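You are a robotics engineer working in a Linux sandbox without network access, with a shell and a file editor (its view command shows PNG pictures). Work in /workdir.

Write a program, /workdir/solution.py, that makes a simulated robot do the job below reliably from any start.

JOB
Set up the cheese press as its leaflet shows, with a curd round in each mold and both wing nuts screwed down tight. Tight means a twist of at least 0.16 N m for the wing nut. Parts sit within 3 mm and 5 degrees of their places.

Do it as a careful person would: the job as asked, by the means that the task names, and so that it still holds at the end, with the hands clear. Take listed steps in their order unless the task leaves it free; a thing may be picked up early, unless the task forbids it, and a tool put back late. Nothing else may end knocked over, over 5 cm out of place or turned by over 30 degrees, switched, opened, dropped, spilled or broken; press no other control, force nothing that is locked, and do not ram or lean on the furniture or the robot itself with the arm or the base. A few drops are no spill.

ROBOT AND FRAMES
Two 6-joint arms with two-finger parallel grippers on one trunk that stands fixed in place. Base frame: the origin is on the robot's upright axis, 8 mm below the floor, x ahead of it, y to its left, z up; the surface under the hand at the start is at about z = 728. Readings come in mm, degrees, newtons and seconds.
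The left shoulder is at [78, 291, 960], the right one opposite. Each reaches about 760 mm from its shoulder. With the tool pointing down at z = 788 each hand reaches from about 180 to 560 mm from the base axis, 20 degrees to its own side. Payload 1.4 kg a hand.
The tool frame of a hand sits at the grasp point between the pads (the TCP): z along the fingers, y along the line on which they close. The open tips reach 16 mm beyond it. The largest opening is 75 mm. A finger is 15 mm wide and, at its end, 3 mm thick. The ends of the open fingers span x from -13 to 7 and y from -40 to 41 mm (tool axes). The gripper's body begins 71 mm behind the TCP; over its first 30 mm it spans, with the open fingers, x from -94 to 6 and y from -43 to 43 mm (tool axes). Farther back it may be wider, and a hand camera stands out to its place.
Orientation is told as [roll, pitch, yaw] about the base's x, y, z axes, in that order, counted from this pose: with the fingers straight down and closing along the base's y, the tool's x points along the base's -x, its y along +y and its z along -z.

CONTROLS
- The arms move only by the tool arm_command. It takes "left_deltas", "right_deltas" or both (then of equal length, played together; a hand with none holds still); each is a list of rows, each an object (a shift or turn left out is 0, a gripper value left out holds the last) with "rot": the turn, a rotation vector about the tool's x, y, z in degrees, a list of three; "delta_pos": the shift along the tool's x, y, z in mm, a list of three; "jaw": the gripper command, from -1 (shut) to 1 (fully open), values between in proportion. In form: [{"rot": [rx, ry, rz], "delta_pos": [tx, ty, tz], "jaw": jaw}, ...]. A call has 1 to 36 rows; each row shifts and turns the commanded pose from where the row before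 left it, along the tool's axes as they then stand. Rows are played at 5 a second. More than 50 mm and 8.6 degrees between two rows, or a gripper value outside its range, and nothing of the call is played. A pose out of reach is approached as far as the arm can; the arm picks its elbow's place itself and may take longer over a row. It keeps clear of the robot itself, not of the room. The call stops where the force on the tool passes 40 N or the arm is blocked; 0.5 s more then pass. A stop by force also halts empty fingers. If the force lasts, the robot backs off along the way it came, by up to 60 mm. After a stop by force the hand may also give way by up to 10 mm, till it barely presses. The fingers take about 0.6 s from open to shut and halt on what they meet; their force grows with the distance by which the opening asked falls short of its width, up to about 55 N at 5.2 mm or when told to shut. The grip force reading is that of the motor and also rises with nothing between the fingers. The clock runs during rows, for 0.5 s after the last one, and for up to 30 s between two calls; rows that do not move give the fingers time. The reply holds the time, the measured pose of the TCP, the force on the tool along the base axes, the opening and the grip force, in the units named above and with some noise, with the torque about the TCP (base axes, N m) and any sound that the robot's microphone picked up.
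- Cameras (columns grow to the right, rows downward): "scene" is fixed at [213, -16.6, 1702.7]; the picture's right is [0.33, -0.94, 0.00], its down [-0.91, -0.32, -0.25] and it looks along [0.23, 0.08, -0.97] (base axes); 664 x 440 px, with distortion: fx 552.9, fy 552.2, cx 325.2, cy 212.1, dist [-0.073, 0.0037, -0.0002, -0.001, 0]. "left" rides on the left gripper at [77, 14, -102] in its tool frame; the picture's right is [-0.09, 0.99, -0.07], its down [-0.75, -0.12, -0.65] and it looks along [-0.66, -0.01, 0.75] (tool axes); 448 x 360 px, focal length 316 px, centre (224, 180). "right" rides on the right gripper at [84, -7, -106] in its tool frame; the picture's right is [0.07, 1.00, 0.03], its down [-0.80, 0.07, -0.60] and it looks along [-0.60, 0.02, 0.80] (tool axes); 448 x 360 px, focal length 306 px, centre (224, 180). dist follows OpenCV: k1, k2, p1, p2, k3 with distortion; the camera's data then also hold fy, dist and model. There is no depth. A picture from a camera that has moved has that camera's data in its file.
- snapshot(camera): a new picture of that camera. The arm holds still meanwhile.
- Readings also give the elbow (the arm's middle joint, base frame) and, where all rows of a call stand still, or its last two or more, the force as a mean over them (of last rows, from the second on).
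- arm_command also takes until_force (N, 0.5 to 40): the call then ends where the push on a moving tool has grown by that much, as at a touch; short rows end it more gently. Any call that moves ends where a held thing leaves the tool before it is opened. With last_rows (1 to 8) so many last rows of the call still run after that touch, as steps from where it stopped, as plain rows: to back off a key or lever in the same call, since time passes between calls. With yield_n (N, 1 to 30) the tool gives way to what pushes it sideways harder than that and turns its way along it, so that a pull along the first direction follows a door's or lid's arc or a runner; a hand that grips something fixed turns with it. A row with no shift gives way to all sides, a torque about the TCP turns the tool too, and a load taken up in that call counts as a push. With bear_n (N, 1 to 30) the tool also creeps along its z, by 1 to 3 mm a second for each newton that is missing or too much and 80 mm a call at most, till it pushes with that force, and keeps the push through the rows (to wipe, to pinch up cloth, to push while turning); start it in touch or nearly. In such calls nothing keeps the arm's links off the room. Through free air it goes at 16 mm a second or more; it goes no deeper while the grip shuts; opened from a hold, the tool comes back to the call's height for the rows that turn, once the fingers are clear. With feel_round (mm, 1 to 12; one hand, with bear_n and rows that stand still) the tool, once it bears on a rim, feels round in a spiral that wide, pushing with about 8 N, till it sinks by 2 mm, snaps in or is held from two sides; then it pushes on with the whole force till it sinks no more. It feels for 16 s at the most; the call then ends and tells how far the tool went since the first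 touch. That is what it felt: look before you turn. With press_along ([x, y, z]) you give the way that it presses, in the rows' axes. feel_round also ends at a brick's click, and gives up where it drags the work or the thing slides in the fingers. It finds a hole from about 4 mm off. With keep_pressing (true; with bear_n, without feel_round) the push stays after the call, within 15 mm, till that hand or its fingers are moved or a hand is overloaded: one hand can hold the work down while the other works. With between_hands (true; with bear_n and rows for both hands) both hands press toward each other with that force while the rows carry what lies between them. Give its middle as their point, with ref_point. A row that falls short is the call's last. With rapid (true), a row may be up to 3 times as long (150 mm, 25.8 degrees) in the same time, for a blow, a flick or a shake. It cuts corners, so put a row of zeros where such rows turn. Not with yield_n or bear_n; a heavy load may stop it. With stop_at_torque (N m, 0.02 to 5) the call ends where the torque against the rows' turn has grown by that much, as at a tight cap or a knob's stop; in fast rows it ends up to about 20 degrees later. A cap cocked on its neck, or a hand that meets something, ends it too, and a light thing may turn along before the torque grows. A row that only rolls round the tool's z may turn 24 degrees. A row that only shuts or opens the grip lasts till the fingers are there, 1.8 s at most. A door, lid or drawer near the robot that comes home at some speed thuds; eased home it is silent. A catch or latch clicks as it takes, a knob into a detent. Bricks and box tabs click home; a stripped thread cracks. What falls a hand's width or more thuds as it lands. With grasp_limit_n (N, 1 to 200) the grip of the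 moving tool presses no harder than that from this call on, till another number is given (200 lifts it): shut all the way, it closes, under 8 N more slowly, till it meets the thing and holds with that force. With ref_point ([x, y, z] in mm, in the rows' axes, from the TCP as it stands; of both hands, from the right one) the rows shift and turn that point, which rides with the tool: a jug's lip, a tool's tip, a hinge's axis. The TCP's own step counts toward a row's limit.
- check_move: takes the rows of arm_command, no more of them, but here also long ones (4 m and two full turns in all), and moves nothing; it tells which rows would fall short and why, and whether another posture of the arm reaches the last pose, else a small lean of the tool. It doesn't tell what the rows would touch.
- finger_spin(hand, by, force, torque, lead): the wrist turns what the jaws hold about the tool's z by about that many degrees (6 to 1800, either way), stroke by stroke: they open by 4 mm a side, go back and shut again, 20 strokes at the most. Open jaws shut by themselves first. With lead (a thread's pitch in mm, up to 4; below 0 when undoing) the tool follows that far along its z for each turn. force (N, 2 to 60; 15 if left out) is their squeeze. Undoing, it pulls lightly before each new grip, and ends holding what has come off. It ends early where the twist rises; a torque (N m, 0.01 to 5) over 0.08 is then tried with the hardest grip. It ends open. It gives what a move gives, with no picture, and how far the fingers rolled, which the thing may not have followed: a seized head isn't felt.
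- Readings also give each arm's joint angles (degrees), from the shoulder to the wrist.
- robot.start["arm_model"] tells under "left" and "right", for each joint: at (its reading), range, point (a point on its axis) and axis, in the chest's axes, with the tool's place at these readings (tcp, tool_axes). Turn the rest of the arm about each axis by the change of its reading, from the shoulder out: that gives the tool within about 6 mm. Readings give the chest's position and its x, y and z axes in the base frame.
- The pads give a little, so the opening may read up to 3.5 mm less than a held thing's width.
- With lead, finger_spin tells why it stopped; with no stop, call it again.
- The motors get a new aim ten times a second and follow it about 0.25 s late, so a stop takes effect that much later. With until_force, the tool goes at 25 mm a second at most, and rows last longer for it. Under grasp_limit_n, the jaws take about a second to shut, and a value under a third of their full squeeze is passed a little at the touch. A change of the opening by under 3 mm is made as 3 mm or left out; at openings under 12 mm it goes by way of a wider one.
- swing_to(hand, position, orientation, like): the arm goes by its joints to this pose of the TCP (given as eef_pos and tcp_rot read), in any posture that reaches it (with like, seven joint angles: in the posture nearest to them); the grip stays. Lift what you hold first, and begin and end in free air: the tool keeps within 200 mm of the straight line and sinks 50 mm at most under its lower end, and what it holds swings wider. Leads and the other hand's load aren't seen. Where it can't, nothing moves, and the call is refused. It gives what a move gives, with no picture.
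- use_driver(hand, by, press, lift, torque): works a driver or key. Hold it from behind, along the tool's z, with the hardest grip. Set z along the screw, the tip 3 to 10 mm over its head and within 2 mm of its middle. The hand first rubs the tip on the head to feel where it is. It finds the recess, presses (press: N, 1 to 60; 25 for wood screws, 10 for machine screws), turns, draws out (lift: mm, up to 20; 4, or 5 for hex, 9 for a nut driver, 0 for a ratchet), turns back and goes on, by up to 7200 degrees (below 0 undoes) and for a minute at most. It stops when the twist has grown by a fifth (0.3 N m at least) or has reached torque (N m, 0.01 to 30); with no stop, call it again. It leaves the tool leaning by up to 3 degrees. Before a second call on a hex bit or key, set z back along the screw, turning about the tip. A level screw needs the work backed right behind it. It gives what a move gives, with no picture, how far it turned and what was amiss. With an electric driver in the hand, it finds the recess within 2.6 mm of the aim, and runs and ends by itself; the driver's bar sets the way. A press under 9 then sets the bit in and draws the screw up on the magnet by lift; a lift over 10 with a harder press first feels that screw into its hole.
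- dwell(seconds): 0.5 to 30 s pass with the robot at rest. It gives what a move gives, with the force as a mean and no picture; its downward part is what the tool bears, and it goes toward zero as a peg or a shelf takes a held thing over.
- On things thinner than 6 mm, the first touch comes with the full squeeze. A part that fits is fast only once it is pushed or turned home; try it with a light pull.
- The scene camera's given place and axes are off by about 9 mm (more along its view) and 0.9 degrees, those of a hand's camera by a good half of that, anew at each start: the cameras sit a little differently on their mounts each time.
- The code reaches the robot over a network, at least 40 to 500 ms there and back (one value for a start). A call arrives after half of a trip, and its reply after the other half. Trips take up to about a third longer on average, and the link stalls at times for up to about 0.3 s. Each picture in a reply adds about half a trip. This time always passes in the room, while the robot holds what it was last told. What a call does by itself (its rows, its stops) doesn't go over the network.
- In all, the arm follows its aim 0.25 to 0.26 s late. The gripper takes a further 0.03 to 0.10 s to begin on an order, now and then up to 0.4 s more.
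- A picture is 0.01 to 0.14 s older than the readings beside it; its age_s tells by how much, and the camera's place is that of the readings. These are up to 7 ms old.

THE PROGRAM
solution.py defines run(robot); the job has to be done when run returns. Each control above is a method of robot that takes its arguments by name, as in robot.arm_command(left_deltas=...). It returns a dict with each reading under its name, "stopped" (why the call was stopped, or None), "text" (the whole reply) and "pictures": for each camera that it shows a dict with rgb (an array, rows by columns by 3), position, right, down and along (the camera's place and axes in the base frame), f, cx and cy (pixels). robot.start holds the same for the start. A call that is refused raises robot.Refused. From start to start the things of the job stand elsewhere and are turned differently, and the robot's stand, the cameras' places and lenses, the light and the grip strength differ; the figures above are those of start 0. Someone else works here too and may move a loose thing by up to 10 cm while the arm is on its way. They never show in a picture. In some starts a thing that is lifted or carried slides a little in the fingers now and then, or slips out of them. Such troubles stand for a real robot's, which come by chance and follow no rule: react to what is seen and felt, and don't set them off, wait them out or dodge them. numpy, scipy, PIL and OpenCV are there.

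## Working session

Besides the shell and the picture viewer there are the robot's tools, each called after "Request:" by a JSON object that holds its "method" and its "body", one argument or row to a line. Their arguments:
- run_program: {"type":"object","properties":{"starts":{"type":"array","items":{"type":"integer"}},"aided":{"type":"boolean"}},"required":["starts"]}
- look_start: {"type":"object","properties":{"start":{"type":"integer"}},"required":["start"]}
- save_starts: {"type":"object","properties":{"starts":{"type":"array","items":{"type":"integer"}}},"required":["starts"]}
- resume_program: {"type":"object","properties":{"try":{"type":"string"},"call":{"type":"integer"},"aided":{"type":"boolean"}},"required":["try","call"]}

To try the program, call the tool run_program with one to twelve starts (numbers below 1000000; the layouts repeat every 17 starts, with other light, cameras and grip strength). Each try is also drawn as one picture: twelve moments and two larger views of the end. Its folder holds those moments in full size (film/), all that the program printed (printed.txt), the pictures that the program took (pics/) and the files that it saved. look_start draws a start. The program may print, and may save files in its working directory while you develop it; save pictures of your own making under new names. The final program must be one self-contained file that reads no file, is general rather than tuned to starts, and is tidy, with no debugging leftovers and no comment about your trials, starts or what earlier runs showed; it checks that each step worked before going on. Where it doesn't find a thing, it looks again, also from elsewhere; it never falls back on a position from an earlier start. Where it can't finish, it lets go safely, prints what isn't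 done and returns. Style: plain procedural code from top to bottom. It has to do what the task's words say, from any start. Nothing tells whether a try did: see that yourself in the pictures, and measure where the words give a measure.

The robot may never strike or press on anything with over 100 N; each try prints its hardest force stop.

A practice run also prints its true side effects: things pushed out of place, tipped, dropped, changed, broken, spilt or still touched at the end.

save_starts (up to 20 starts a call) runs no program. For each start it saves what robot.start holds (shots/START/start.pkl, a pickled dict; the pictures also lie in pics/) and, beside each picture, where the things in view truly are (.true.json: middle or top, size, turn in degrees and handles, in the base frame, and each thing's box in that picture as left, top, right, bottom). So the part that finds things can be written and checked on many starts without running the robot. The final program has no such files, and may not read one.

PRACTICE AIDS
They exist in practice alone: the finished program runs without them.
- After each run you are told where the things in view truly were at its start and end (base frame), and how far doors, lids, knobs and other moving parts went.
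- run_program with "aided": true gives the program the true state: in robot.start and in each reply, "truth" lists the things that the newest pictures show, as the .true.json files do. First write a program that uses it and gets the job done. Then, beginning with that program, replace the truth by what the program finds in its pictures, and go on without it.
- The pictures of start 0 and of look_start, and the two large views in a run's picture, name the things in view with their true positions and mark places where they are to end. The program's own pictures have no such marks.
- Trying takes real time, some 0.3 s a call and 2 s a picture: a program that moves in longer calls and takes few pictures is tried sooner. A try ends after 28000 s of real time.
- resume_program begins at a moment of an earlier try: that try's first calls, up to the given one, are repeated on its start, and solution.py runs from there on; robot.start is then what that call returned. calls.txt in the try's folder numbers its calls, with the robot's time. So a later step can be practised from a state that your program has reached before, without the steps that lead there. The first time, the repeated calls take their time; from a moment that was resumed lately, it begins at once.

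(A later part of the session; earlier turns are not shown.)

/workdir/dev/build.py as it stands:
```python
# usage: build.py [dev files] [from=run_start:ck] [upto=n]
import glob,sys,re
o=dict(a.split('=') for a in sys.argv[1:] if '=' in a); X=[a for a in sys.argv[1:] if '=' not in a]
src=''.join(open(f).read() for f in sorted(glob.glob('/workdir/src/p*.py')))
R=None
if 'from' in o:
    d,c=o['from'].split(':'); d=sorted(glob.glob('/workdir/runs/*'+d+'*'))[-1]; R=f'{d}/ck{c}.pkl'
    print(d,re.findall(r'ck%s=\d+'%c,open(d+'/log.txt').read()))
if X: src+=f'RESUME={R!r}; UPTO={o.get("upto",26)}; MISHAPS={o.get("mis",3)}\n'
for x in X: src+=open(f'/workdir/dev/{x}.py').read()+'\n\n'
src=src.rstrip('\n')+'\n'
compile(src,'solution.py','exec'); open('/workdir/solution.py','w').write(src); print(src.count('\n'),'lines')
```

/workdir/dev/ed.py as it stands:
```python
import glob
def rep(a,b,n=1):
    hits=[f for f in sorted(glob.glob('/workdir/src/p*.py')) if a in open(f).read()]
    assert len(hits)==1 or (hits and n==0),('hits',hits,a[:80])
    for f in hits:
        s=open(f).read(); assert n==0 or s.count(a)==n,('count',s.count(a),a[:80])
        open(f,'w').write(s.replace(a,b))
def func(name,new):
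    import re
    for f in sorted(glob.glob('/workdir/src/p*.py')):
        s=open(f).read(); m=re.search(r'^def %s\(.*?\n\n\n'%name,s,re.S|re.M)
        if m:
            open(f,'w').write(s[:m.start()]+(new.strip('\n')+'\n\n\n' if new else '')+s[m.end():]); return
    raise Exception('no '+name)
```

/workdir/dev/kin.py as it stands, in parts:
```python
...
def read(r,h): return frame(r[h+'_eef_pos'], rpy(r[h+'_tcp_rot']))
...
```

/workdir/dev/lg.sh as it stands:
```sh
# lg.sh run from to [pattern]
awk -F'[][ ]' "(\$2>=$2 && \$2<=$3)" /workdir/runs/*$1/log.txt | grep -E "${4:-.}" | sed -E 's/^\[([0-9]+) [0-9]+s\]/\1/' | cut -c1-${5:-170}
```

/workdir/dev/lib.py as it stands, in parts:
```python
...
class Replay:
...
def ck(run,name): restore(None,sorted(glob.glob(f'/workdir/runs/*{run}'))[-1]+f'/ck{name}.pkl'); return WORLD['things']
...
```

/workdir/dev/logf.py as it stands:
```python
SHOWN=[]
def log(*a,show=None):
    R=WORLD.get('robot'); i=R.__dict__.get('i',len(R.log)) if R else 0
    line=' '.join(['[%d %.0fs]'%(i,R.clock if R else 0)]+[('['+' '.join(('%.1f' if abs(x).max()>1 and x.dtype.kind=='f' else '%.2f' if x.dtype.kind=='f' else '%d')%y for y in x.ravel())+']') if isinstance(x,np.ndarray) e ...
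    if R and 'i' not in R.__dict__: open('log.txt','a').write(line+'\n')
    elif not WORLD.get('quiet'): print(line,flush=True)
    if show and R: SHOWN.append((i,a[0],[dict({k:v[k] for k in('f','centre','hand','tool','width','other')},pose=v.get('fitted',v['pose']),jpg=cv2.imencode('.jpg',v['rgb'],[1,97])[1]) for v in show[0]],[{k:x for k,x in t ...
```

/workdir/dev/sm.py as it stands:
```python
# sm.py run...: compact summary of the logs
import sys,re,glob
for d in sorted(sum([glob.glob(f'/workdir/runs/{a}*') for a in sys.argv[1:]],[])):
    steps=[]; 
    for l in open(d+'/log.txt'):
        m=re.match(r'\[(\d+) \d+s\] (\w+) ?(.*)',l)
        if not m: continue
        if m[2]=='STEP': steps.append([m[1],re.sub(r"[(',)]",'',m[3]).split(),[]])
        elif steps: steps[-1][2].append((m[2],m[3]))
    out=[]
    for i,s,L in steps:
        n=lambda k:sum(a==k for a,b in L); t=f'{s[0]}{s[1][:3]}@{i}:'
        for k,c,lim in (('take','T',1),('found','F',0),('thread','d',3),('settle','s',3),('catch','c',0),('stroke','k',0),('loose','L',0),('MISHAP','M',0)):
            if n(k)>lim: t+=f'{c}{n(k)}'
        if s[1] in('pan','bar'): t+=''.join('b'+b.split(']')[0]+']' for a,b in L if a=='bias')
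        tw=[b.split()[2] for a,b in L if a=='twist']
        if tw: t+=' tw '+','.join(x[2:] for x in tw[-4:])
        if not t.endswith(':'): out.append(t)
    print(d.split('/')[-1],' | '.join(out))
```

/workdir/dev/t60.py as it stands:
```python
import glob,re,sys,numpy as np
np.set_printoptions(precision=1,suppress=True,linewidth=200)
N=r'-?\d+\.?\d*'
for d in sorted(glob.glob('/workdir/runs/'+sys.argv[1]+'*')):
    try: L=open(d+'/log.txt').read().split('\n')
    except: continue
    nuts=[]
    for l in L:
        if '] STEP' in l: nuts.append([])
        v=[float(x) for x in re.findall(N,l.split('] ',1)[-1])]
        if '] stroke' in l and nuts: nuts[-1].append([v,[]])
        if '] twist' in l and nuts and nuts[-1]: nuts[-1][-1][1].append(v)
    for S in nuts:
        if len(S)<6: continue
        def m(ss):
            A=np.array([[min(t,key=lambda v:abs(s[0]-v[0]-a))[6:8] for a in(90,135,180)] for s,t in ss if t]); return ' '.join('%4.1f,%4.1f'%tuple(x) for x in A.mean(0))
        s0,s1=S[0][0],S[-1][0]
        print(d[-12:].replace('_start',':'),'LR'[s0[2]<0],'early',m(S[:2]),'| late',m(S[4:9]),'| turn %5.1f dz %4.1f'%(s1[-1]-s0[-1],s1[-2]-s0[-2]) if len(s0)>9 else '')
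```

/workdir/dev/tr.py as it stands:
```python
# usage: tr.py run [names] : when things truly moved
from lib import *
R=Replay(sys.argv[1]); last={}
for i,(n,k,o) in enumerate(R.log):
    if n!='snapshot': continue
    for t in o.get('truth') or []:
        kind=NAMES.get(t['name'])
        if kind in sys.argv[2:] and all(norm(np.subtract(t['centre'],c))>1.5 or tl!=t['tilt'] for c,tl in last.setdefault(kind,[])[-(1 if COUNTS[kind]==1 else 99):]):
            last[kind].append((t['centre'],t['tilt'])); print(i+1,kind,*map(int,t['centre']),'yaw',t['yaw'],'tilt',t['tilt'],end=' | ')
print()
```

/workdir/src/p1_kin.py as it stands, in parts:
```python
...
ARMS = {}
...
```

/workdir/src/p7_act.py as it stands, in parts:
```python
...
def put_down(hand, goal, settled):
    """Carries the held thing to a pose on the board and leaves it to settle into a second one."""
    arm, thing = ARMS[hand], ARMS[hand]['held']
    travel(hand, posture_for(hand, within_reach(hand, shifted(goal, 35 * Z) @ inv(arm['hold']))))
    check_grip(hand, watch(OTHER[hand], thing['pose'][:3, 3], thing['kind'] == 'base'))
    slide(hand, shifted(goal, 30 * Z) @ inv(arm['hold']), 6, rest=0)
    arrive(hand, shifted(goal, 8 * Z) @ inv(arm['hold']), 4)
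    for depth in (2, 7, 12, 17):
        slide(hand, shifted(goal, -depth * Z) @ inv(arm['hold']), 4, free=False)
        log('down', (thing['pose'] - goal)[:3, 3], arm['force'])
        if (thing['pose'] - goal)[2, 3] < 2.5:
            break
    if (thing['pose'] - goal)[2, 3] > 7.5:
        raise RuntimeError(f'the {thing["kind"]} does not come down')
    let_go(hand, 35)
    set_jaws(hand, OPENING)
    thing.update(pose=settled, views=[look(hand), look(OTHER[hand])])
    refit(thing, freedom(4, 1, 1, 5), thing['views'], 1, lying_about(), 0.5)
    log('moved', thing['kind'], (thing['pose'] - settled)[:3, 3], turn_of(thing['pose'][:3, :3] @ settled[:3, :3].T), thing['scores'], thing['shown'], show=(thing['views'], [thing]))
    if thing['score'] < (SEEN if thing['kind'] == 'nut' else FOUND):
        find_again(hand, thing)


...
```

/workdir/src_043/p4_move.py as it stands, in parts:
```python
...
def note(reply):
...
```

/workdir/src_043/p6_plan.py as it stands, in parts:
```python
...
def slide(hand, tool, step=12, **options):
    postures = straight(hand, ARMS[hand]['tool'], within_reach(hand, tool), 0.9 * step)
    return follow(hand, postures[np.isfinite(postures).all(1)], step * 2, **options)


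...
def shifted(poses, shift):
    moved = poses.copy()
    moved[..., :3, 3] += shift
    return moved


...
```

Request:
{"method": "run_program", "body": {
  "starts": [197,200,203,204,211,213],
  "aided": true
}}

```text
start 197: the program ran to its end; ended at 2607 s after 1539 calls; force stops 0; side effects: none; picture: runs/044_start197/film.png
truly, at the start (base frame, mm): press base middle [653.0, -53.0, 820.0], turned -125.0 degrees; drip pan middle [470.0, -94.0, 743.0], turned 81.0 degrees; pressure bar middle [376.0, -90.0, 741.0], turned 91.0 degrees; curd round middle [578.0, -363.0, 751.0], turned 49.0 degrees; wooden follower middle [573.0, 136.0, 753.0], turned 157.0 degrees; blue spring middle [539.0, -182.0, 745.0], turned 125.0 degrees; thick washer middle [451.0, 76.0, 737.0], turned 102.0 degrees; curd round middle [322.0, -162.0, 738.0], turned 102.0 degrees; cheese mold middle [663.0, -267.0, 762.0], turned 156.0 degrees; wooden follower middle [520.0, 171.0, 753.0], turned -145.0 degrees; blue spring middle [369.0, -225.0, 745.0], turned 140.0 degrees; thick washer middle [374.0, -269.0, 737.0], turned 95.0 degrees; wing nut middle [455.0, 146.0, 741.0], turned -134.0 degrees; wing nut middle [363.0, -342.0, 741.0], turned 160.0 degrees; folded red t-shirt middle [452.0, 323.0, 751.0], turned -90.0 degrees; folded yellow t-shirt middle [450.0, 326.0, 729.0], turned -93.0 degrees
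truly, at the end (base frame, mm): press base middle [406.0, -7.0, 820.0], turned -92.0 degrees; drip pan middle [405.0, -7.0, 770.0], turned 88.0 degrees; pressure bar middle [406.0, -6.0, 854.0], turned -92.0 degrees; cheese mold middle [405.0, 28.0, 793.0], turned 79.0 degrees; wooden follower middle [403.0, -40.0, 825.0], turned 128.0 degrees; thick washer middle [403.0, -93.0, 893.0], turned 57.0 degrees; cheese mold middle [403.0, -40.0, 793.0], turned 63.0 degrees; blue spring middle [404.0, -94.0, 876.0], turned -129.0 degrees; thick washer middle [410.0, 79.0, 893.0], turned 171.0 degrees; wing nut middle [403.0, -93.0, 908.0], turned -2.0 degrees; wing nut middle [409.0, 79.0, 908.0], turned 160.0 degrees; door lever middle [4.0, 529.0, 1020.0], turned to -0.0 degrees (shut 0.0, open 40.0); folded red t-shirt middle [452.0, 323.0, 751.0], turned -90.0 degrees; napkin middle [409.0, -462.0, 738.0], its own corners [[501.0, -381.0, 725.0], [339.0, -392.0, 724.0], [351.0, -532.0, 724.0], [500.0, -545.0, 731.0]], 26% lying open; bread basket middle [413.0, -462.0, 737.0], turned -91.0 degrees; folded yellow t-shirt middle [450.0, 326.0, 729.0], turned -93.0 degrees
truly, parts that move: door lever turns from 0 (shut) to 40 (open) degrees: -0 at the start, -0 to -0 on the way, -0 at the end
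Mishap at step 1: the base slid in the fingers.
Mishap at step 7: the mold slid in the fingers.
Mishap at step 18: the nut slid in the fingers.
The press is set up and both wing nuts are tight.
real 4159 s, robot 3587 s

start 200: the program ran to its end; ended at 1925 s after 1070 calls; force stops 0; side effects: none; picture: runs/044_start200/film.png
truly, at the start (base frame, mm): press base middle [554.0, -36.0, 823.0], turned 4.0 degrees; drip pan middle [366.0, -40.0, 747.0], turned 82.0 degrees; pressure bar middle [266.0, -46.0, 745.0], turned 88.0 degrees; curd round middle [207.0, 155.0, 749.0], turned 163.0 degrees; cheese mold middle [550.0, 125.0, 766.0], turned -99.0 degrees; wooden follower middle [322.0, -201.0, 757.0], turned 147.0 degrees; blue spring middle [352.0, 70.0, 749.0], turned 162.0 degrees; thick washer middle [492.0, 103.0, 740.0], turned -111.0 degrees; curd round middle [341.0, 131.0, 755.0], turned 146.0 degrees; cheese mold middle [538.0, -217.0, 766.0], turned -42.0 degrees; wooden follower middle [424.0, -300.0, 757.0], turned -45.0 degrees; blue spring middle [272.0, -189.0, 749.0], turned -146.0 degrees; thick washer middle [269.0, -241.0, 740.0], turned -9.0 degrees; wing nut middle [280.0, 184.0, 744.0], turned 102.0 degrees; wing nut middle [292.0, -272.0, 746.0], turned 9.0 degrees; blue work board middle [392.0, -49.0, 730.0], turned -92.0 degrees
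truly, at the end (base frame, mm): press base middle [355.0, -14.0, 825.0], turned -92.0 degrees; drip pan middle [355.0, -14.0, 775.0], turned 88.0 degrees; pressure bar middle [355.0, -14.0, 859.0], turned 88.0 degrees; cheese mold middle [356.0, 20.0, 797.0], turned 124.0 degrees; wooden follower middle [356.0, 21.0, 830.0], turned 92.0 degrees; blue spring middle [357.0, 72.0, 881.0], turned 83.0 degrees; thick washer middle [359.0, 73.0, 898.0], turned -145.0 degrees; cheese mold middle [352.0, -49.0, 797.0], turned -90.0 degrees; wooden follower middle [351.0, -49.0, 830.0], turned 0.0 degrees; blue spring middle [352.0, -101.0, 881.0], turned -12.0 degrees; thick washer middle [352.0, -100.0, 898.0], turned 22.0 degrees; wing nut middle [352.0, -101.0, 913.0], turned 85.0 degrees; wing nut middle [359.0, 73.0, 913.0], turned 12.0 degrees; folded red t-shirt middle [336.0, 354.0, 755.0], turned -90.0 degrees; napkin middle [288.0, -431.0, 743.0], its own corners [[360.0, -388.0, 729.0], [211.0, -352.0, 729.0], [243.0, -501.0, 729.0], [366.0, -513.0, 754.0]], 25% lying open; folded yellow t-shirt middle [335.0, 358.0, 734.0], turned -93.0 degrees
The press is set up and both wing nuts are tight.
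real 3015 s, robot 2672 s

start 203: the program ran to its end; ended at 2461 s after 1382 calls; force stops 0; side effects: none; picture: runs/044_start203/film.png
truly, at the start (base frame, mm): press base middle [536.0, 102.0, 824.0], turned -82.0 degrees; drip pan middle [403.0, 121.0, 750.0], turned 86.0 degrees; pressure bar middle [328.0, 103.0, 748.0], turned 85.0 degrees; curd round middle [345.0, 287.0, 757.0], turned -16.0 degrees; cheese mold middle [556.0, 294.0, 768.0], turned -39.0 degrees; wooden follower middle [454.0, 259.0, 759.0], turned -76.0 degrees; blue spring middle [602.0, 201.0, 752.0], turned -82.0 degrees; thick washer middle [464.0, 371.0, 743.0], turned 133.0 degrees; curd round middle [506.0, -170.0, 753.0], turned -73.0 degrees; cheese mold middle [628.0, -94.0, 768.0], turned -36.0 degrees; wooden follower middle [644.0, 137.0, 754.0], turned 119.0 degrees; blue spring middle [347.0, -18.0, 752.0], turned 36.0 degrees; thick washer middle [328.0, -98.0, 743.0], turned 108.0 degrees; wing nut middle [266.0, 233.0, 735.0], turned -50.0 degrees; wing nut middle [359.0, -101.0, 747.0], turned 78.0 degrees; napkin middle [371.0, -267.0, 750.0], its own corners [[413.0, -202.0, 732.0], [290.0, -191.0, 732.0], [293.0, -347.0, 732.0], [447.0, -332.0, 732.0]], 26% lying open
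truly, at the end (base frame, mm): press base middle [343.0, -1.0, 824.0], turned -94.0 degrees; drip pan middle [342.0, -1.0, 776.0], turned 86.0 degrees; pressure bar middle [343.0, -2.0, 858.0], turned 86.0 degrees; cheese mold middle [345.0, 32.0, 798.0], turned -175.0 degrees; blue spring middle [337.0, -84.0, 879.0], turned -151.0 degrees; thick washer middle [349.0, 83.0, 895.0], turned 82.0 degrees; cheese mold middle [341.0, -34.0, 798.0], turned -106.0 degrees; wooden follower middle [342.0, -34.0, 829.0], turned 120.0 degrees; thick washer middle [337.0, -84.0, 895.0], turned -61.0 degrees; wing nut middle [337.0, -84.0, 910.0], turned 82.0 degrees; wing nut middle [349.0, 83.0, 910.0], turned 21.0 degrees; pepper shaker middle [316.0, -417.0, 756.0], turned -158.0 degrees; salt shaker middle [373.0, -396.0, 756.0], turned -179.0 degrees; jam pot lid middle [319.0, -488.0, 742.0], turned 152.0 degrees; napkin middle [371.0, -267.0, 750.0], its own corners [[413.0, -202.0, 732.0], [290.0, -191.0, 732.0], [293.0, -347.0, 732.0], [447.0, -332.0, 732.0]], 26% lying open; boiled egg middle [405.0, -460.0, 764.0], turned 156.0 degrees
Mishap at step 3: the curd slid in the fingers.
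Mishap at step 17: the nut slid in the fingers.
The press is set up and both wing nuts are tight.
real 4111 s, robot 3613 s

start 204: the program ran to its end; ended at 1575 s after 951 calls; force stops 0; side effects: none; picture: runs/044_start204/film.png
truly, at the start (base frame, mm): press base middle [468.0, -3.0, 829.0], turned -97.0 degrees; drip pan middle [350.0, 17.0, 752.0], turned 83.0 degrees; pressure bar middle [234.0, -2.0, 750.0], turned -97.0 degrees; curd round middle [386.0, 215.0, 760.0], turned 84.0 degrees; cheese mold middle [575.0, 203.0, 764.0], turned -162.0 degrees; wooden follower middle [567.0, 111.0, 756.0], turned -108.0 degrees; blue spring middle [455.0, 128.0, 754.0], turned 167.0 degrees; thick washer middle [311.0, 205.0, 746.0], turned -27.0 degrees; curd round middle [452.0, -211.0, 760.0], turned -65.0 degrees; cheese mold middle [562.0, -147.0, 766.0], turned -108.0 degrees; wooden follower middle [346.0, -187.0, 762.0], turned -1.0 degrees; blue spring middle [264.0, -142.0, 754.0], turned -14.0 degrees; thick washer middle [285.0, -180.0, 746.0], turned -134.0 degrees; wing nut middle [245.0, 138.0, 750.0], turned -119.0 degrees; wing nut middle [289.0, -242.0, 752.0], turned 33.0 degrees; blue work board middle [376.0, 9.0, 735.0], turned -90.0 degrees
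truly, at the end (base frame, mm): press base middle [349.0, 1.0, 829.0], turned -91.0 degrees; drip pan middle [349.0, 1.0, 779.0], turned 89.0 degrees; pressure bar middle [348.0, 1.0, 863.0], turned -91.0 degrees; cheese mold middle [350.0, 35.0, 802.0], turned -96.0 degrees; wooden follower middle [348.0, 36.0, 834.0], turned -96.0 degrees; blue spring middle [350.0, 86.0, 885.0], turned 148.0 degrees; thick washer middle [351.0, 87.0, 902.0], turned -60.0 degrees; cheese mold middle [348.0, -32.0, 802.0], turned -169.0 degrees; wooden follower middle [349.0, -31.0, 834.0], turned 13.0 degrees; blue spring middle [347.0, -84.0, 885.0], turned 90.0 degrees; thick washer middle [348.0, -85.0, 902.0], turned -83.0 degrees; wing nut middle [350.0, 87.0, 917.0], turned 106.0 degrees; wing nut middle [348.0, -85.0, 917.0], turned 178.0 degrees; napkin middle [280.0, -374.0, 748.0], its own corners [[359.0, -297.0, 773.0], [201.0, -307.0, 742.0], [210.0, -439.0, 733.0], [365.0, -410.0, 739.0]], 24% lying open; folded red t-shirt middle [312.0, 412.0, 760.0], turned -89.0 degrees; bread basket middle [283.0, -373.0, 745.0], turned -90.0 degrees
The press is set up and both wing nuts are tight.
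real 2737 s, robot 2393 s

start 211: the program ran to its end; ended at 2868 s after 1331 calls; force stops 0; side effects: none; picture: runs/044_start211/film.png
truly, at the start (base frame, mm): press base middle [603.0, -11.0, 829.0], turned -80.0 degrees; drip pan middle [438.0, 14.0, 752.0], turned -87.0 degrees; pressure bar middle [363.0, -8.0, 750.0], turned 92.0 degrees; curd round middle [722.0, 63.0, 752.0], turned -82.0 degrees; cheese mold middle [523.0, 133.0, 770.0], turned 24.0 degrees; wooden follower middle [533.0, 246.0, 762.0], turned -1.0 degrees; blue spring middle [449.0, 129.0, 754.0], turned -60.0 degrees; thick washer middle [467.0, 238.0, 745.0], turned -139.0 degrees; curd round middle [556.0, -232.0, 760.0], turned -165.0 degrees; cheese mold middle [659.0, -230.0, 770.0], turned -165.0 degrees; wooden follower middle [417.0, -187.0, 762.0], turned -54.0 degrees; blue spring middle [368.0, -178.0, 754.0], turned -41.0 degrees; thick washer middle [374.0, -222.0, 745.0], turned 87.0 degrees; wing nut middle [375.0, 211.0, 749.0], turned 124.0 degrees; wing nut middle [396.0, -274.0, 751.0], turned 137.0 degrees; folded red t-shirt middle [416.0, 396.0, 760.0], turned -87.0 degrees
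truly, at the end (base frame, mm): press base middle [355.0, -5.0, 829.0], turned -88.0 degrees; drip pan middle [356.0, -5.0, 779.0], turned -88.0 degrees; pressure bar middle [355.0, -5.0, 864.0], turned 93.0 degrees; cheese mold middle [355.0, 30.0, 802.0], turned -93.0 degrees; wooden follower middle [356.0, 30.0, 834.0], turned 15.0 degrees; blue spring middle [350.0, 82.0, 885.0], turned -3.0 degrees; thick washer middle [351.0, 82.0, 903.0], turned 170.0 degrees; cheese mold middle [356.0, -39.0, 802.0], turned 139.0 degrees; wooden follower middle [357.0, -39.0, 834.0], turned -20.0 degrees; blue spring middle [358.0, -93.0, 885.0], turned -48.0 degrees; thick washer middle [359.0, -91.0, 903.0], turned -170.0 degrees; wing nut middle [358.0, -91.0, 918.0], turned 113.0 degrees; wing nut middle [352.0, 82.0, 918.0], turned 40.0 degrees; pepper shaker middle [334.0, -530.0, 756.0], turned 135.0 degrees; folded red t-shirt middle [416.0, 396.0, 760.0], turned -87.0 degrees; folded yellow t-shirt middle [414.0, 399.0, 739.0], turned -89.0 degrees
truly, parts that move: door lever turns from 0 (shut) to 40 (open) degrees: -0 at the start, -0 to -0 on the way, -0 at the end
Mishap at step 1: the base does not come down.
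Mishap at step 15: TEST error after the pull.
   [1002 2110s] arm_command left joints allow a turn about the tool's z of: [70.0, -170.0] | stopped in row 4 (left hand): the held thing left the tool; the commanded pose is now the measured one
Mishap at step 17: the left arm was stopped: stopped in row 4 (left hand): the held thing left the tool; the commanded pose is now the measured one.
Mishap at step 17: the nut slipped out of the fingers.
   [1050 2206s] arm_command right hand out of reach, approached as far as the arm can: row 12 (row 12: joint 4 at its end (1 is at the shoulder); short by 6.0 mm and 3.0 degrees) | right joints allow a turn about the tool's z of: [60.0, -10.0]
The press is set up and both wing nuts are tight.
real 4336 s, robot 3816 s

start 213: the program ran to its end; ended at 1816 s after 1116 calls; force stops 0; side effects: none; picture: runs/044_start213/film.png
truly, at the start (base frame, mm): press base middle [648.0, -155.0, 812.0], turned 9.0 degrees; drip pan middle [453.0, -111.0, 735.0], turned 86.0 degrees; pressure bar middle [361.0, -85.0, 733.0], turned 74.0 degrees; curd round middle [560.0, -325.0, 743.0], turned -79.0 degrees; cheese mold middle [614.0, 108.0, 754.0], turned -143.0 degrees; wooden follower middle [321.0, 148.0, 740.0], turned -86.0 degrees; blue spring middle [503.0, 101.0, 737.0], turned -110.0 degrees; thick washer middle [402.0, 79.0, 729.0], turned 26.0 degrees; curd round middle [405.0, 146.0, 743.0], turned 33.0 degrees; cheese mold middle [649.0, -337.0, 754.0], turned 101.0 degrees; wooden follower middle [420.0, -236.0, 745.0], turned -38.0 degrees; blue spring middle [338.0, -256.0, 737.0], turned 98.0 degrees; thick washer middle [375.0, -295.0, 729.0], turned 71.0 degrees; wing nut middle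 [675.0, 16.0, 733.0], turned -76.0 degrees; wing nut middle [371.0, -327.0, 733.0], turned 3.0 degrees; folded red t-shirt middle [458.0, 297.0, 744.0], turned -92.0 degrees
truly, at the end (base frame, mm): press base middle [386.0, -11.0, 813.0], turned 94.0 degrees; drip pan middle [386.0, -11.0, 763.0], turned 94.0 degrees; pressure bar middle [387.0, -12.0, 848.0], turned 94.0 degrees; cheese mold middle [383.0, 23.0, 786.0], turned -85.0 degrees; wooden follower middle [384.0, 22.0, 818.0], turned -79.0 degrees; thick washer middle [380.0, 76.0, 887.0], turned -4.0 degrees; cheese mold middle [388.0, -46.0, 786.0], turned 45.0 degrees; wooden follower middle [389.0, -46.0, 818.0], turned -7.0 degrees; blue spring middle [393.0, -97.0, 870.0], turned 57.0 degrees; thick washer middle [393.0, -97.0, 887.0], turned -178.0 degrees; wing nut middle [393.0, -98.0, 902.0], turned 69.0 degrees; wing nut middle [380.0, 76.0, 902.0], turned -89.0 degrees; door lever middle [20.0, 523.0, 1013.0], turned to -0.0 degrees (shut 0.0, open 40.0); napkin middle [384.0, -485.0, 731.0], its own corners [[470.0, -423.0, 747.0], [304.0, -417.0, 717.0], [316.0, -548.0, 717.0], [468.0, -557.0, 717.0]], 26% lying open; bread basket middle [384.0, -485.0, 730.0], turned -94.0 degrees; folded red t-shirt middle [458.0, 297.0, 744.0], turned -92.0 degrees
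truly, parts that move: door lever turns from 0 (shut) to 40 (open) degrees: -0 at the start, -0 to -0 on the way, -0 at the end
The press is set up and both wing nuts are tight.
real 3070 s, robot 2730 s
```

```bash
cd /workdir/dev; cp -r ../src ../src_044; python sm.py 044; python t60.py '044*' | cut -c1-12,85- | tr '\n' ' '; bash lg.sh 044_start211 54 200 'base|down|MISH' 150 | head -30
```

```text
044_start197 1bas@54:T4M1 | 3pan@235:d6b[0.31 -0.12 0.35] | 4cur@303:s6 | 5cur@346:s9 | 7mol@443:L1M1 | 8mol@532:s5 | 10fol@619:d4 | 11bar@660:T2b[0.13 -0.09 -0.58] | 13spr@752:d4 | 14was@793:d4 | 15was@831:d5 | 16nut@877:T2c1 | 17nut@943:k13 tw 21,30,32,31 | 18nut@1122:L1M1 | 19nut@1228:T2s6c3 | 20nut@1330:k14 tw 25,30,33,35
044_start200 1bas@54:T3 | 2pan@122:d5b[0.09 -0.38 0.42] | 9bar@368:b[-0.37 0.27 0.20] | 14nut@532:T2c1 | 15nut@583:k15 tw 12,29,32,34 | 16nut@797:T2c1 | 17nut@863:k15 tw 16,31,31,67
044_start203 1bas@54:T6 | 2pan@206:b[0.04 -0.96 -0.80] | 3cur@246:L1M1 | 7mol@433:s5 | 9fol@518:T2F1 | 10bar@567:d8b[0.43 0.19 0.03] | 15nut@764:c1 | 16nut@794:k15 tw 24,28,35,35 | 17nut@984:F1L1M1 | 18nut@1085:T2c2 | 19nut@1169:k14 tw 07,12,31,35
044_start204 1bas@54:T2 | 2pan@102:d4b[0.08 -0.53 -0.11] | 4cur@170:s4 | 8fol@319:s5 | 9bar@365:b[-0.20 0.36 -0.21] | 13was@498:d4 | 14nut@538:T3F1c1 | 15nut@616:k12 tw 09,13,31,37 | 16nut@763:c1 | 17nut@792:k11 tw 21,28,36,34
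044_start211 1bas@54:T4F1M1 | 3pan@229:d5b[0.0 -1.4 -0.4] | 4cur@282:T2s4 | 9fol@468:s4 | 10bar@515:b[0.03 0.10 -0.09] | 13was@624:d4 | 15nut@692:T2c1M1 | 16nut@806:k15 tw 22,23,32,37 | 17nut@990:L1M2 | 18nut@1067:T2c1 | 19nut@1131:k15 tw 13,28,40,36
044_start213 1bas@54:T4 | 2pan@146:d5b[-0.3 -1.5 -0.3] | 5mol@251:T2F1 | 9bar@404:d4b[-0.21 -0.27 -0.51] | 12was@505:d19 | 14nut@651:T2c1 | 15nut@715:k12 tw 05,26,31,37 | 16nut@874:T3F1c1 | 17nut@956:k12 tw 14,26,35,32
044:197 L ea turn   0.2 dz  0.6 044:197 R ea turn  -0.1 dz  0.3 044:200 L ea turn  -0.6 dz -0.2 044:200 R ea turn  -0.2 dz  1.2 044:203 L ea turn   2.0 dz -0.9 044:203 R ea turn  -3.0 dz -0.6 044:204 L ea turn   5.0 dz -1.3 044:204 R ea turn  -6.1 dz  0.3 044:211 L ea turn   0.4 dz -0.9 044:211 R ea turn   0.8 dz  0.4 044:213 L ea turn  -0.1 dz  0.8 044:213 R ea turn  -0.1 dz  0.2 54 STEP 1 base
71 down [1.5 -0.1 1.8] [-0.10 -1.00 0.60]
105 down [0.2 0.5 2.0] [-1.4 0.1 2.2]
111 take base [604.1 -7.1 821.5] tilt 0 right 259 -4.9 [0.64 0.11 -0.76] 
114 still base [2.5 -2.2 0.6] [0.69 0.65 0.68 0.69 0.68 0.60 0.66] 39 1.000
116 still base [-1.5 2.7 1.0] [0.64 0.70 0.68 0.67 0.59 0.66 0.70] 56 1.000
118 closed base 7.00 6.73
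121 grip base [2.2 -2.4 -0.0] [0.3 0.3 -1.0] [0.80] [37]
126 grip base [-0.4 -3.1 3.2] [1.8 -0.5 -0.2] [0.80 0.47] [41 199]
129 down [-0.6 1.2 4.2] [-1.6 0.3 1.1]
130 down [7.6 2.2 5.3] [-2.5 -0.4 4.0]
131 down [15.5 14.0 8.5] [-1.4 -0.3 3.1]
132 down [18.0 17.1 9.2] [-2.6 -0.6 7.1]
132 MISHAP the base does not come down
137 grip base [14.9 -1.2 14.9] [-0.29 -0.25 -0.56] [0.74] [20]
141 grip base [5.1 2.9 -3.4] [2.0 3.5 4.1] [0.59 0.30] [20 183]
146 down [-2.1 -1.1 -1.2] [9.0 2.6 -4.4]
152 moved base [10.5 -6.6 0.9] [-0.4 -1.0 -14.1] [0.36 0.62] [34 184]
```

```bash
cd /workdir/dev; bash lg.sh 044_start213 505 620 'thread|take|SET' 100 | tr '\n' '|' | sed 's/thread//g' | cut -c1-1100; echo;  bash lg.sh 044_start213 515 535 'sight|lower' 170; python tr.py 044_start211 base | cut -c1-500; cat > t75.py <<'E'
from lib import *
import warnings; warnings.simplefilter('ignore')
run,c,a0,a1,h=sys.argv[1:6]; T=ck(run,c); R=Replay(run)
for i in range(int(a0),int(a1)):
    n,a,o=R.log[i-1]
    if n!='snapshot' and h in list(a)[0]: note(o); arm=ARMS[h]; print(i,len(list(a.values())[0]),arm['tool'][:3,3],arm['tool'][:3,2],arm['angles'].round(1),'F',arm['force'])
E
python t75.py 044_start211 0 124 134 right
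```

```text
505 SET spring -84.40 [0.54 -0.03 0.24] 0.08 0.55 [0.73 0.43] [48 47]|505 take washer [361.5 -265.7 723.4] tilt 0 right 11 -5.9 [-0.06 -0.06 -1.00] |522  [-1.9 -0.6 2.0]|527  [0.4 -1.3 9.7]|532  [0.5 -0.2 9.9]|537  [0.6 -0.8 9.9]|542  [1.7 -0.2 7.8]|547  [0.2 -0.5 9.9]|552  [3.2 -2.8 9.4]|557  [2.8 -2.3 10.3]|562  [0.8 -1.7 9.9]|567  [6.5 -6.0 9.8]|572  [4.3 -3.4 10.7]|577  [5.8 -7.3 9.6]|582  [3.9 -3.0 9.9]|587  [1.3 -2.7 8.5]|592  [9.5 -9.9 10.2]|597  [1.3 -2.8 8.6]|602  [4.4 -8.2 9.2]|607  [5.4 -3.0 8.5]|611  [1.0 0.9 -8.1]|618 SET washer 84.40 [-0.35 0.29 -1.00] 2.12 0.52 [0.71 0.36] [81 78]|618 take washer [361.3 -300.3 723.3] tilt 1 right 10 -3.9 [-0.01 0.02 -1.00] |

519 sight base [1.0 1.4 -0.8] [0.74 0.68] washer [0.02 0.72 -0.93] [1.2 -0.0 -0.0] [0.78 0.64] [61 41] 0.973
520 lower [-1.9 -0.2 -6.4] [-0.56 0.23 -0.22] lead [1.3 0.1 2.1] [2.2 0.8 2.2]
522 sight base [-0.35 0.53 -0.00] [0.78 0.73] washer [0.02 0.15 -0.56] [1.3 0.4 -0.0] [0.70 0.56] [61 50] 0.969
524 lower [-0.0 1.3 7.8] [0.35 0.19 -0.21] lead [1.4 -0.6 2.1] [2.8 1.5 7.5]
527 sight base [-0.31 -0.07 -0.19] [0.82 0.66] washer [-0.15 0.49 0.09] [1.0 0.3 -0.0] [0.71 0.54] [60 51] 0.963
529 lower [0.0 0.8 8.1] [0.11 -0.10 0.48] lead [1.4 -1.1 2.1] [3.9 1.7 9.1]
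532 sight base [-0.24 0.39 -0.10] [0.82 0.67] washer [-0.25 0.36 0.18] [1.1 0.3 0.0] [0.69 0.58] [60 49] 0.961
534 lower [-0.5 -0.6 8.9] [0.13 -0.19 -0.22] lead [1.6 -0.8 2.1] [4.5 4.7 4.0]
4 base 603 -11 829 yaw -80.0 tilt 0 | 121 base 588 -20 862 yaw -81.0 tilt 2 | 125 base 361 -9 861 yaw -91.0 tilt 1 | 137 base 395 1 834 yaw -109.0 tilt 3 | 140 base 624 -14 876 yaw -99.0 tilt 7 | 151 base 612 -22 829 yaw -95.0 tilt 0 | 215 base 596 -22 863 yaw -95.0 tilt 2 | 219 base 360 -6 863 yaw -90.0 tilt 1 | 228 base 356 -6 829 yaw -89.0 tilt 0 | 
127 2 [362.21 -89.1  913.15] [ 0.64  0.04 -0.77] [ 40.5   3.3  30.3 -64.8 -23.7 -34.8] F [-0.2  0.3 -3.8]
128 5 [362.53 -88.73 891.24] [ 0.64  0.05 -0.77] [ 40.5   5.1  33.8 -70.3 -23.5 -34.6] F [-0.5  0.8 -3.2]
129 5 [363.02 -89.32 886.62] [ 0.64  0.05 -0.76] [ 40.5   5.5  34.7 -71.8 -23.7 -34.6] F [-1.6  0.3  1.1]
130 6 [367.13 -88.77 887.4 ] [ 0.66  0.04 -0.75] [ 40.5   5.5  35.1 -73.4 -24.5 -34.6] F [-2.5 -0.4  4. ]
131 7 [371.49 -81.25 887.48] [ 0.68  0.07 -0.73] [ 40.6   5.9  35.6 -76.4 -23.9 -34.9] F [-1.4 -0.3  3.1]
132 9 [372.93 -79.79 887.21] [ 0.68  0.08 -0.73] [ 40.6   5.9  36.  -77.6 -23.8 -34.9] F [-2.6 -0.6  7.1]
```

```bash
cd /workdir/dev; cat > e20.py <<'E'
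from ed import *
rep('''    for depth in (2, 7, 12, 17):
        slide(hand, shifted(goal, -depth * Z) @ inv(arm['hold']), 4, free=False)
        log('down', (thing['pose'] - goal)[:3, 3], arm['force'])
        if (thing['pose'] - goal)[2, 3] < 2.5:
            break
    if (thing['pose'] - goal)[2, 3] > 7.5:
''','''    left = np.inf
    for depth in (2, 7, 12, 17):
        slide(hand, shifted(goal, -depth * Z) @ inv(arm['hold']), 4, free=False)
        log('down', (thing['pose'] - goal)[:3, 3], arm['force'])
        before, left = left, (thing['pose'] - goal)[2, 3]
        if left < 2.5 or before - 0.5 < left < 7.5:
            break
    if left > 7.5:
''')
E
python e20.py; python - <<'E'
import glob,re
for d in sorted(glob.glob('/workdir/runs/0[34]*')):
    try: L=open(d+'/log.txt').read().split('\n')
    except: continue
    s=[]
    for l in L:
        m=re.search(r'\] down \[(.*?)\]',l)
        if m: s.append(float(m[1].split()[2]))
        else:
            if len(s)>2: print(d[-12:],s,l[:60])
            s=[]
E
python final.py; python build.py logf ck x6 rec
```

```text
033_start146 [7.9, 7.8, 7.5, 7.4] [82 159s] moved bar [0.7 -1.2 0.0] [-0.10 -0.10 -0.48] [0.37
033_start146 [14.5, 11.2, 11.4, 11.7] [142 278s] moved base [-0.9 1.1 0.2] [-0.2 0.2 -2.4] [0.27 0
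033_start146 [14.6, 14.1, 13.5, 13.1] [233 471s] moved base [-3.0 0.8 -0.3] [-0.2 -1.0 -1.0] [0.17
033_start146 [10.0, 10.0, 9.8, 9.9] [397 826s] moved base [0.1 -2.8 -0.8] [0.8 -0.4 -5.5] [0.19 
033_start146 [10.5, 9.8, 9.2, 8.4] [488 1013s] moved base [-0.68 -0.65 0.20] [0.27 0.40 -1.00] 
033_start147 [20.7, 20.3, 19.7, 19.3] [113 235s] moved bar [-1.4 -6.6 -0.2] [-0.3 -0.6 -7.2] [0.67
035_start139 [4.2, 4.0, 3.4, 2.4] [443 809s] moved follower [-1.8 -0.0 0.5] [0.22 -0.69 0.04] 
035_start145 [10.4, 10.1, 9.3, 8.9] [82 160s] moved pan [18.0 1.9 0.4] [0.3 -3.0 -3.3] [0.25 0.0
036_start164 [6.5, 6.2, 5.7, 5.0] [127 247s] moved base [1.4 2.4 0.4] [0.26 -0.69 0.47] [0.55 
038_start166 [3.0, 2.9, 2.7, 2.9] [129 240s] moved base [-0.55 -0.16 0.78] [0.21 0.01 -0.30] [
038_start170 [12.1, 11.6, 11.2, 8.3] [82 167s] moved pan [2.5 -4.0 0.1] [0.4 -0.0 1.3] [0.16 0.00
038_start170 [4.3, 3.1, 2.9, 2.8] [174 357s] moved base [0.02 -0.41 0.74] [-0.1 0.1 -1.2] [0.7
039_start171 [2.8, 3.4, 4.3, 4.9] [157 292s] moved base [-2.6 0.6 0.1] [0.50 -0.23 -0.62] [0.6
039_start172 [2.8, 3.3, 3.8, 4.7] [170 296s] moved base [-1.6 0.7 0.2] [0.21 -0.07 -0.09] [0.6
039_start172 [4.1, 3.6, 3.2, 3.0] [727 1125s] moved nut [1.6 -2.8 0.2] [-0.01 -0.06 -0.15] [0.
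039_start172 [3.9, 3.4, 3.5, 3.3] [956 1582s] moved nut [-2.3 1.3 0.1] [-0.1 0.1 -1.1] [0.41 0
039_start176 [4.4, 3.6, 2.9, 2.0] [116 227s] moved base [5.8 14.2 -4.4] [1.5 0.6 5.9] [0.12 0.
039_start176 [28.1, 27.2, 26.7, 27.2] [284 532s] MISHAP the curd does not come down
039_start177 [3.0, 3.1, 4.1, 4.4] [130 236s] moved base [0.1 -2.1 0.1] [-0.23 0.11 0.28] [0.67
039_start177 [2.7, 2.6, 2.3] [888 1487s] moved nut [-0.40 0.43 0.18] [-0.1 -0.0 1.6] [0.4
043_start184 [3.4, 3.2, 3.0, 1.8] [128 257s] moved base [-8.6 3.9 0.4] [0.0 0.1 -6.2] [0.35 0.
043_start196 [4.0, 3.5, 3.2, 2.9] [561 948s] moved bar [2.8 2.5 -0.1] [-0.11 -0.01 0.94] [0.64
044_start197 [4.0, 4.5, 4.9, 4.8] [155 274s] moved base [0.7 1.2 0.3] [-0.07 -0.28 0.71] [0.68
044_start197 [3.6, 3.3, 3.3, 4.7] [235 432s] moved base [0.8 0.7 1.1] [0.04 0.25 -0.04] [0.81 
044_start197 [2.8, 2.5, 1.8] [1166 1892s] moved nut [4.7 -6.8 -0.7] [-0.1 -0.2 -1.5] [0.5
044_start200 [3.8, 2.7, 2.2] [122 228s] moved base [0.4 1.7 0.6] [0.11 0.01 -0.45] [0.75 
044_start203 [4.6, 4.3, 3.9, 3.8] [180 314s] moved nut [2.7 -4.0 -0.9] [-0.12 -0.46 0.97] [0.5
044_start203 [4.5, 4.0, 3.7, 4.1] [206 358s] moved base [2.5 3.2 0.1] [0.25 -0.25 -0.25] [0.75
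044_start203 [5.6, 5.0, 4.9, 4.8] [1013 1726s] moved nut [1.5 3.0 0.8] [-0.38 0.17 0.12] [0.24
044_start211 [4.2, 5.3, 8.5, 9.2] [132 303s] MISHAP the base does not come down
undefined set() long 0
2360 lines
2475 lines
```

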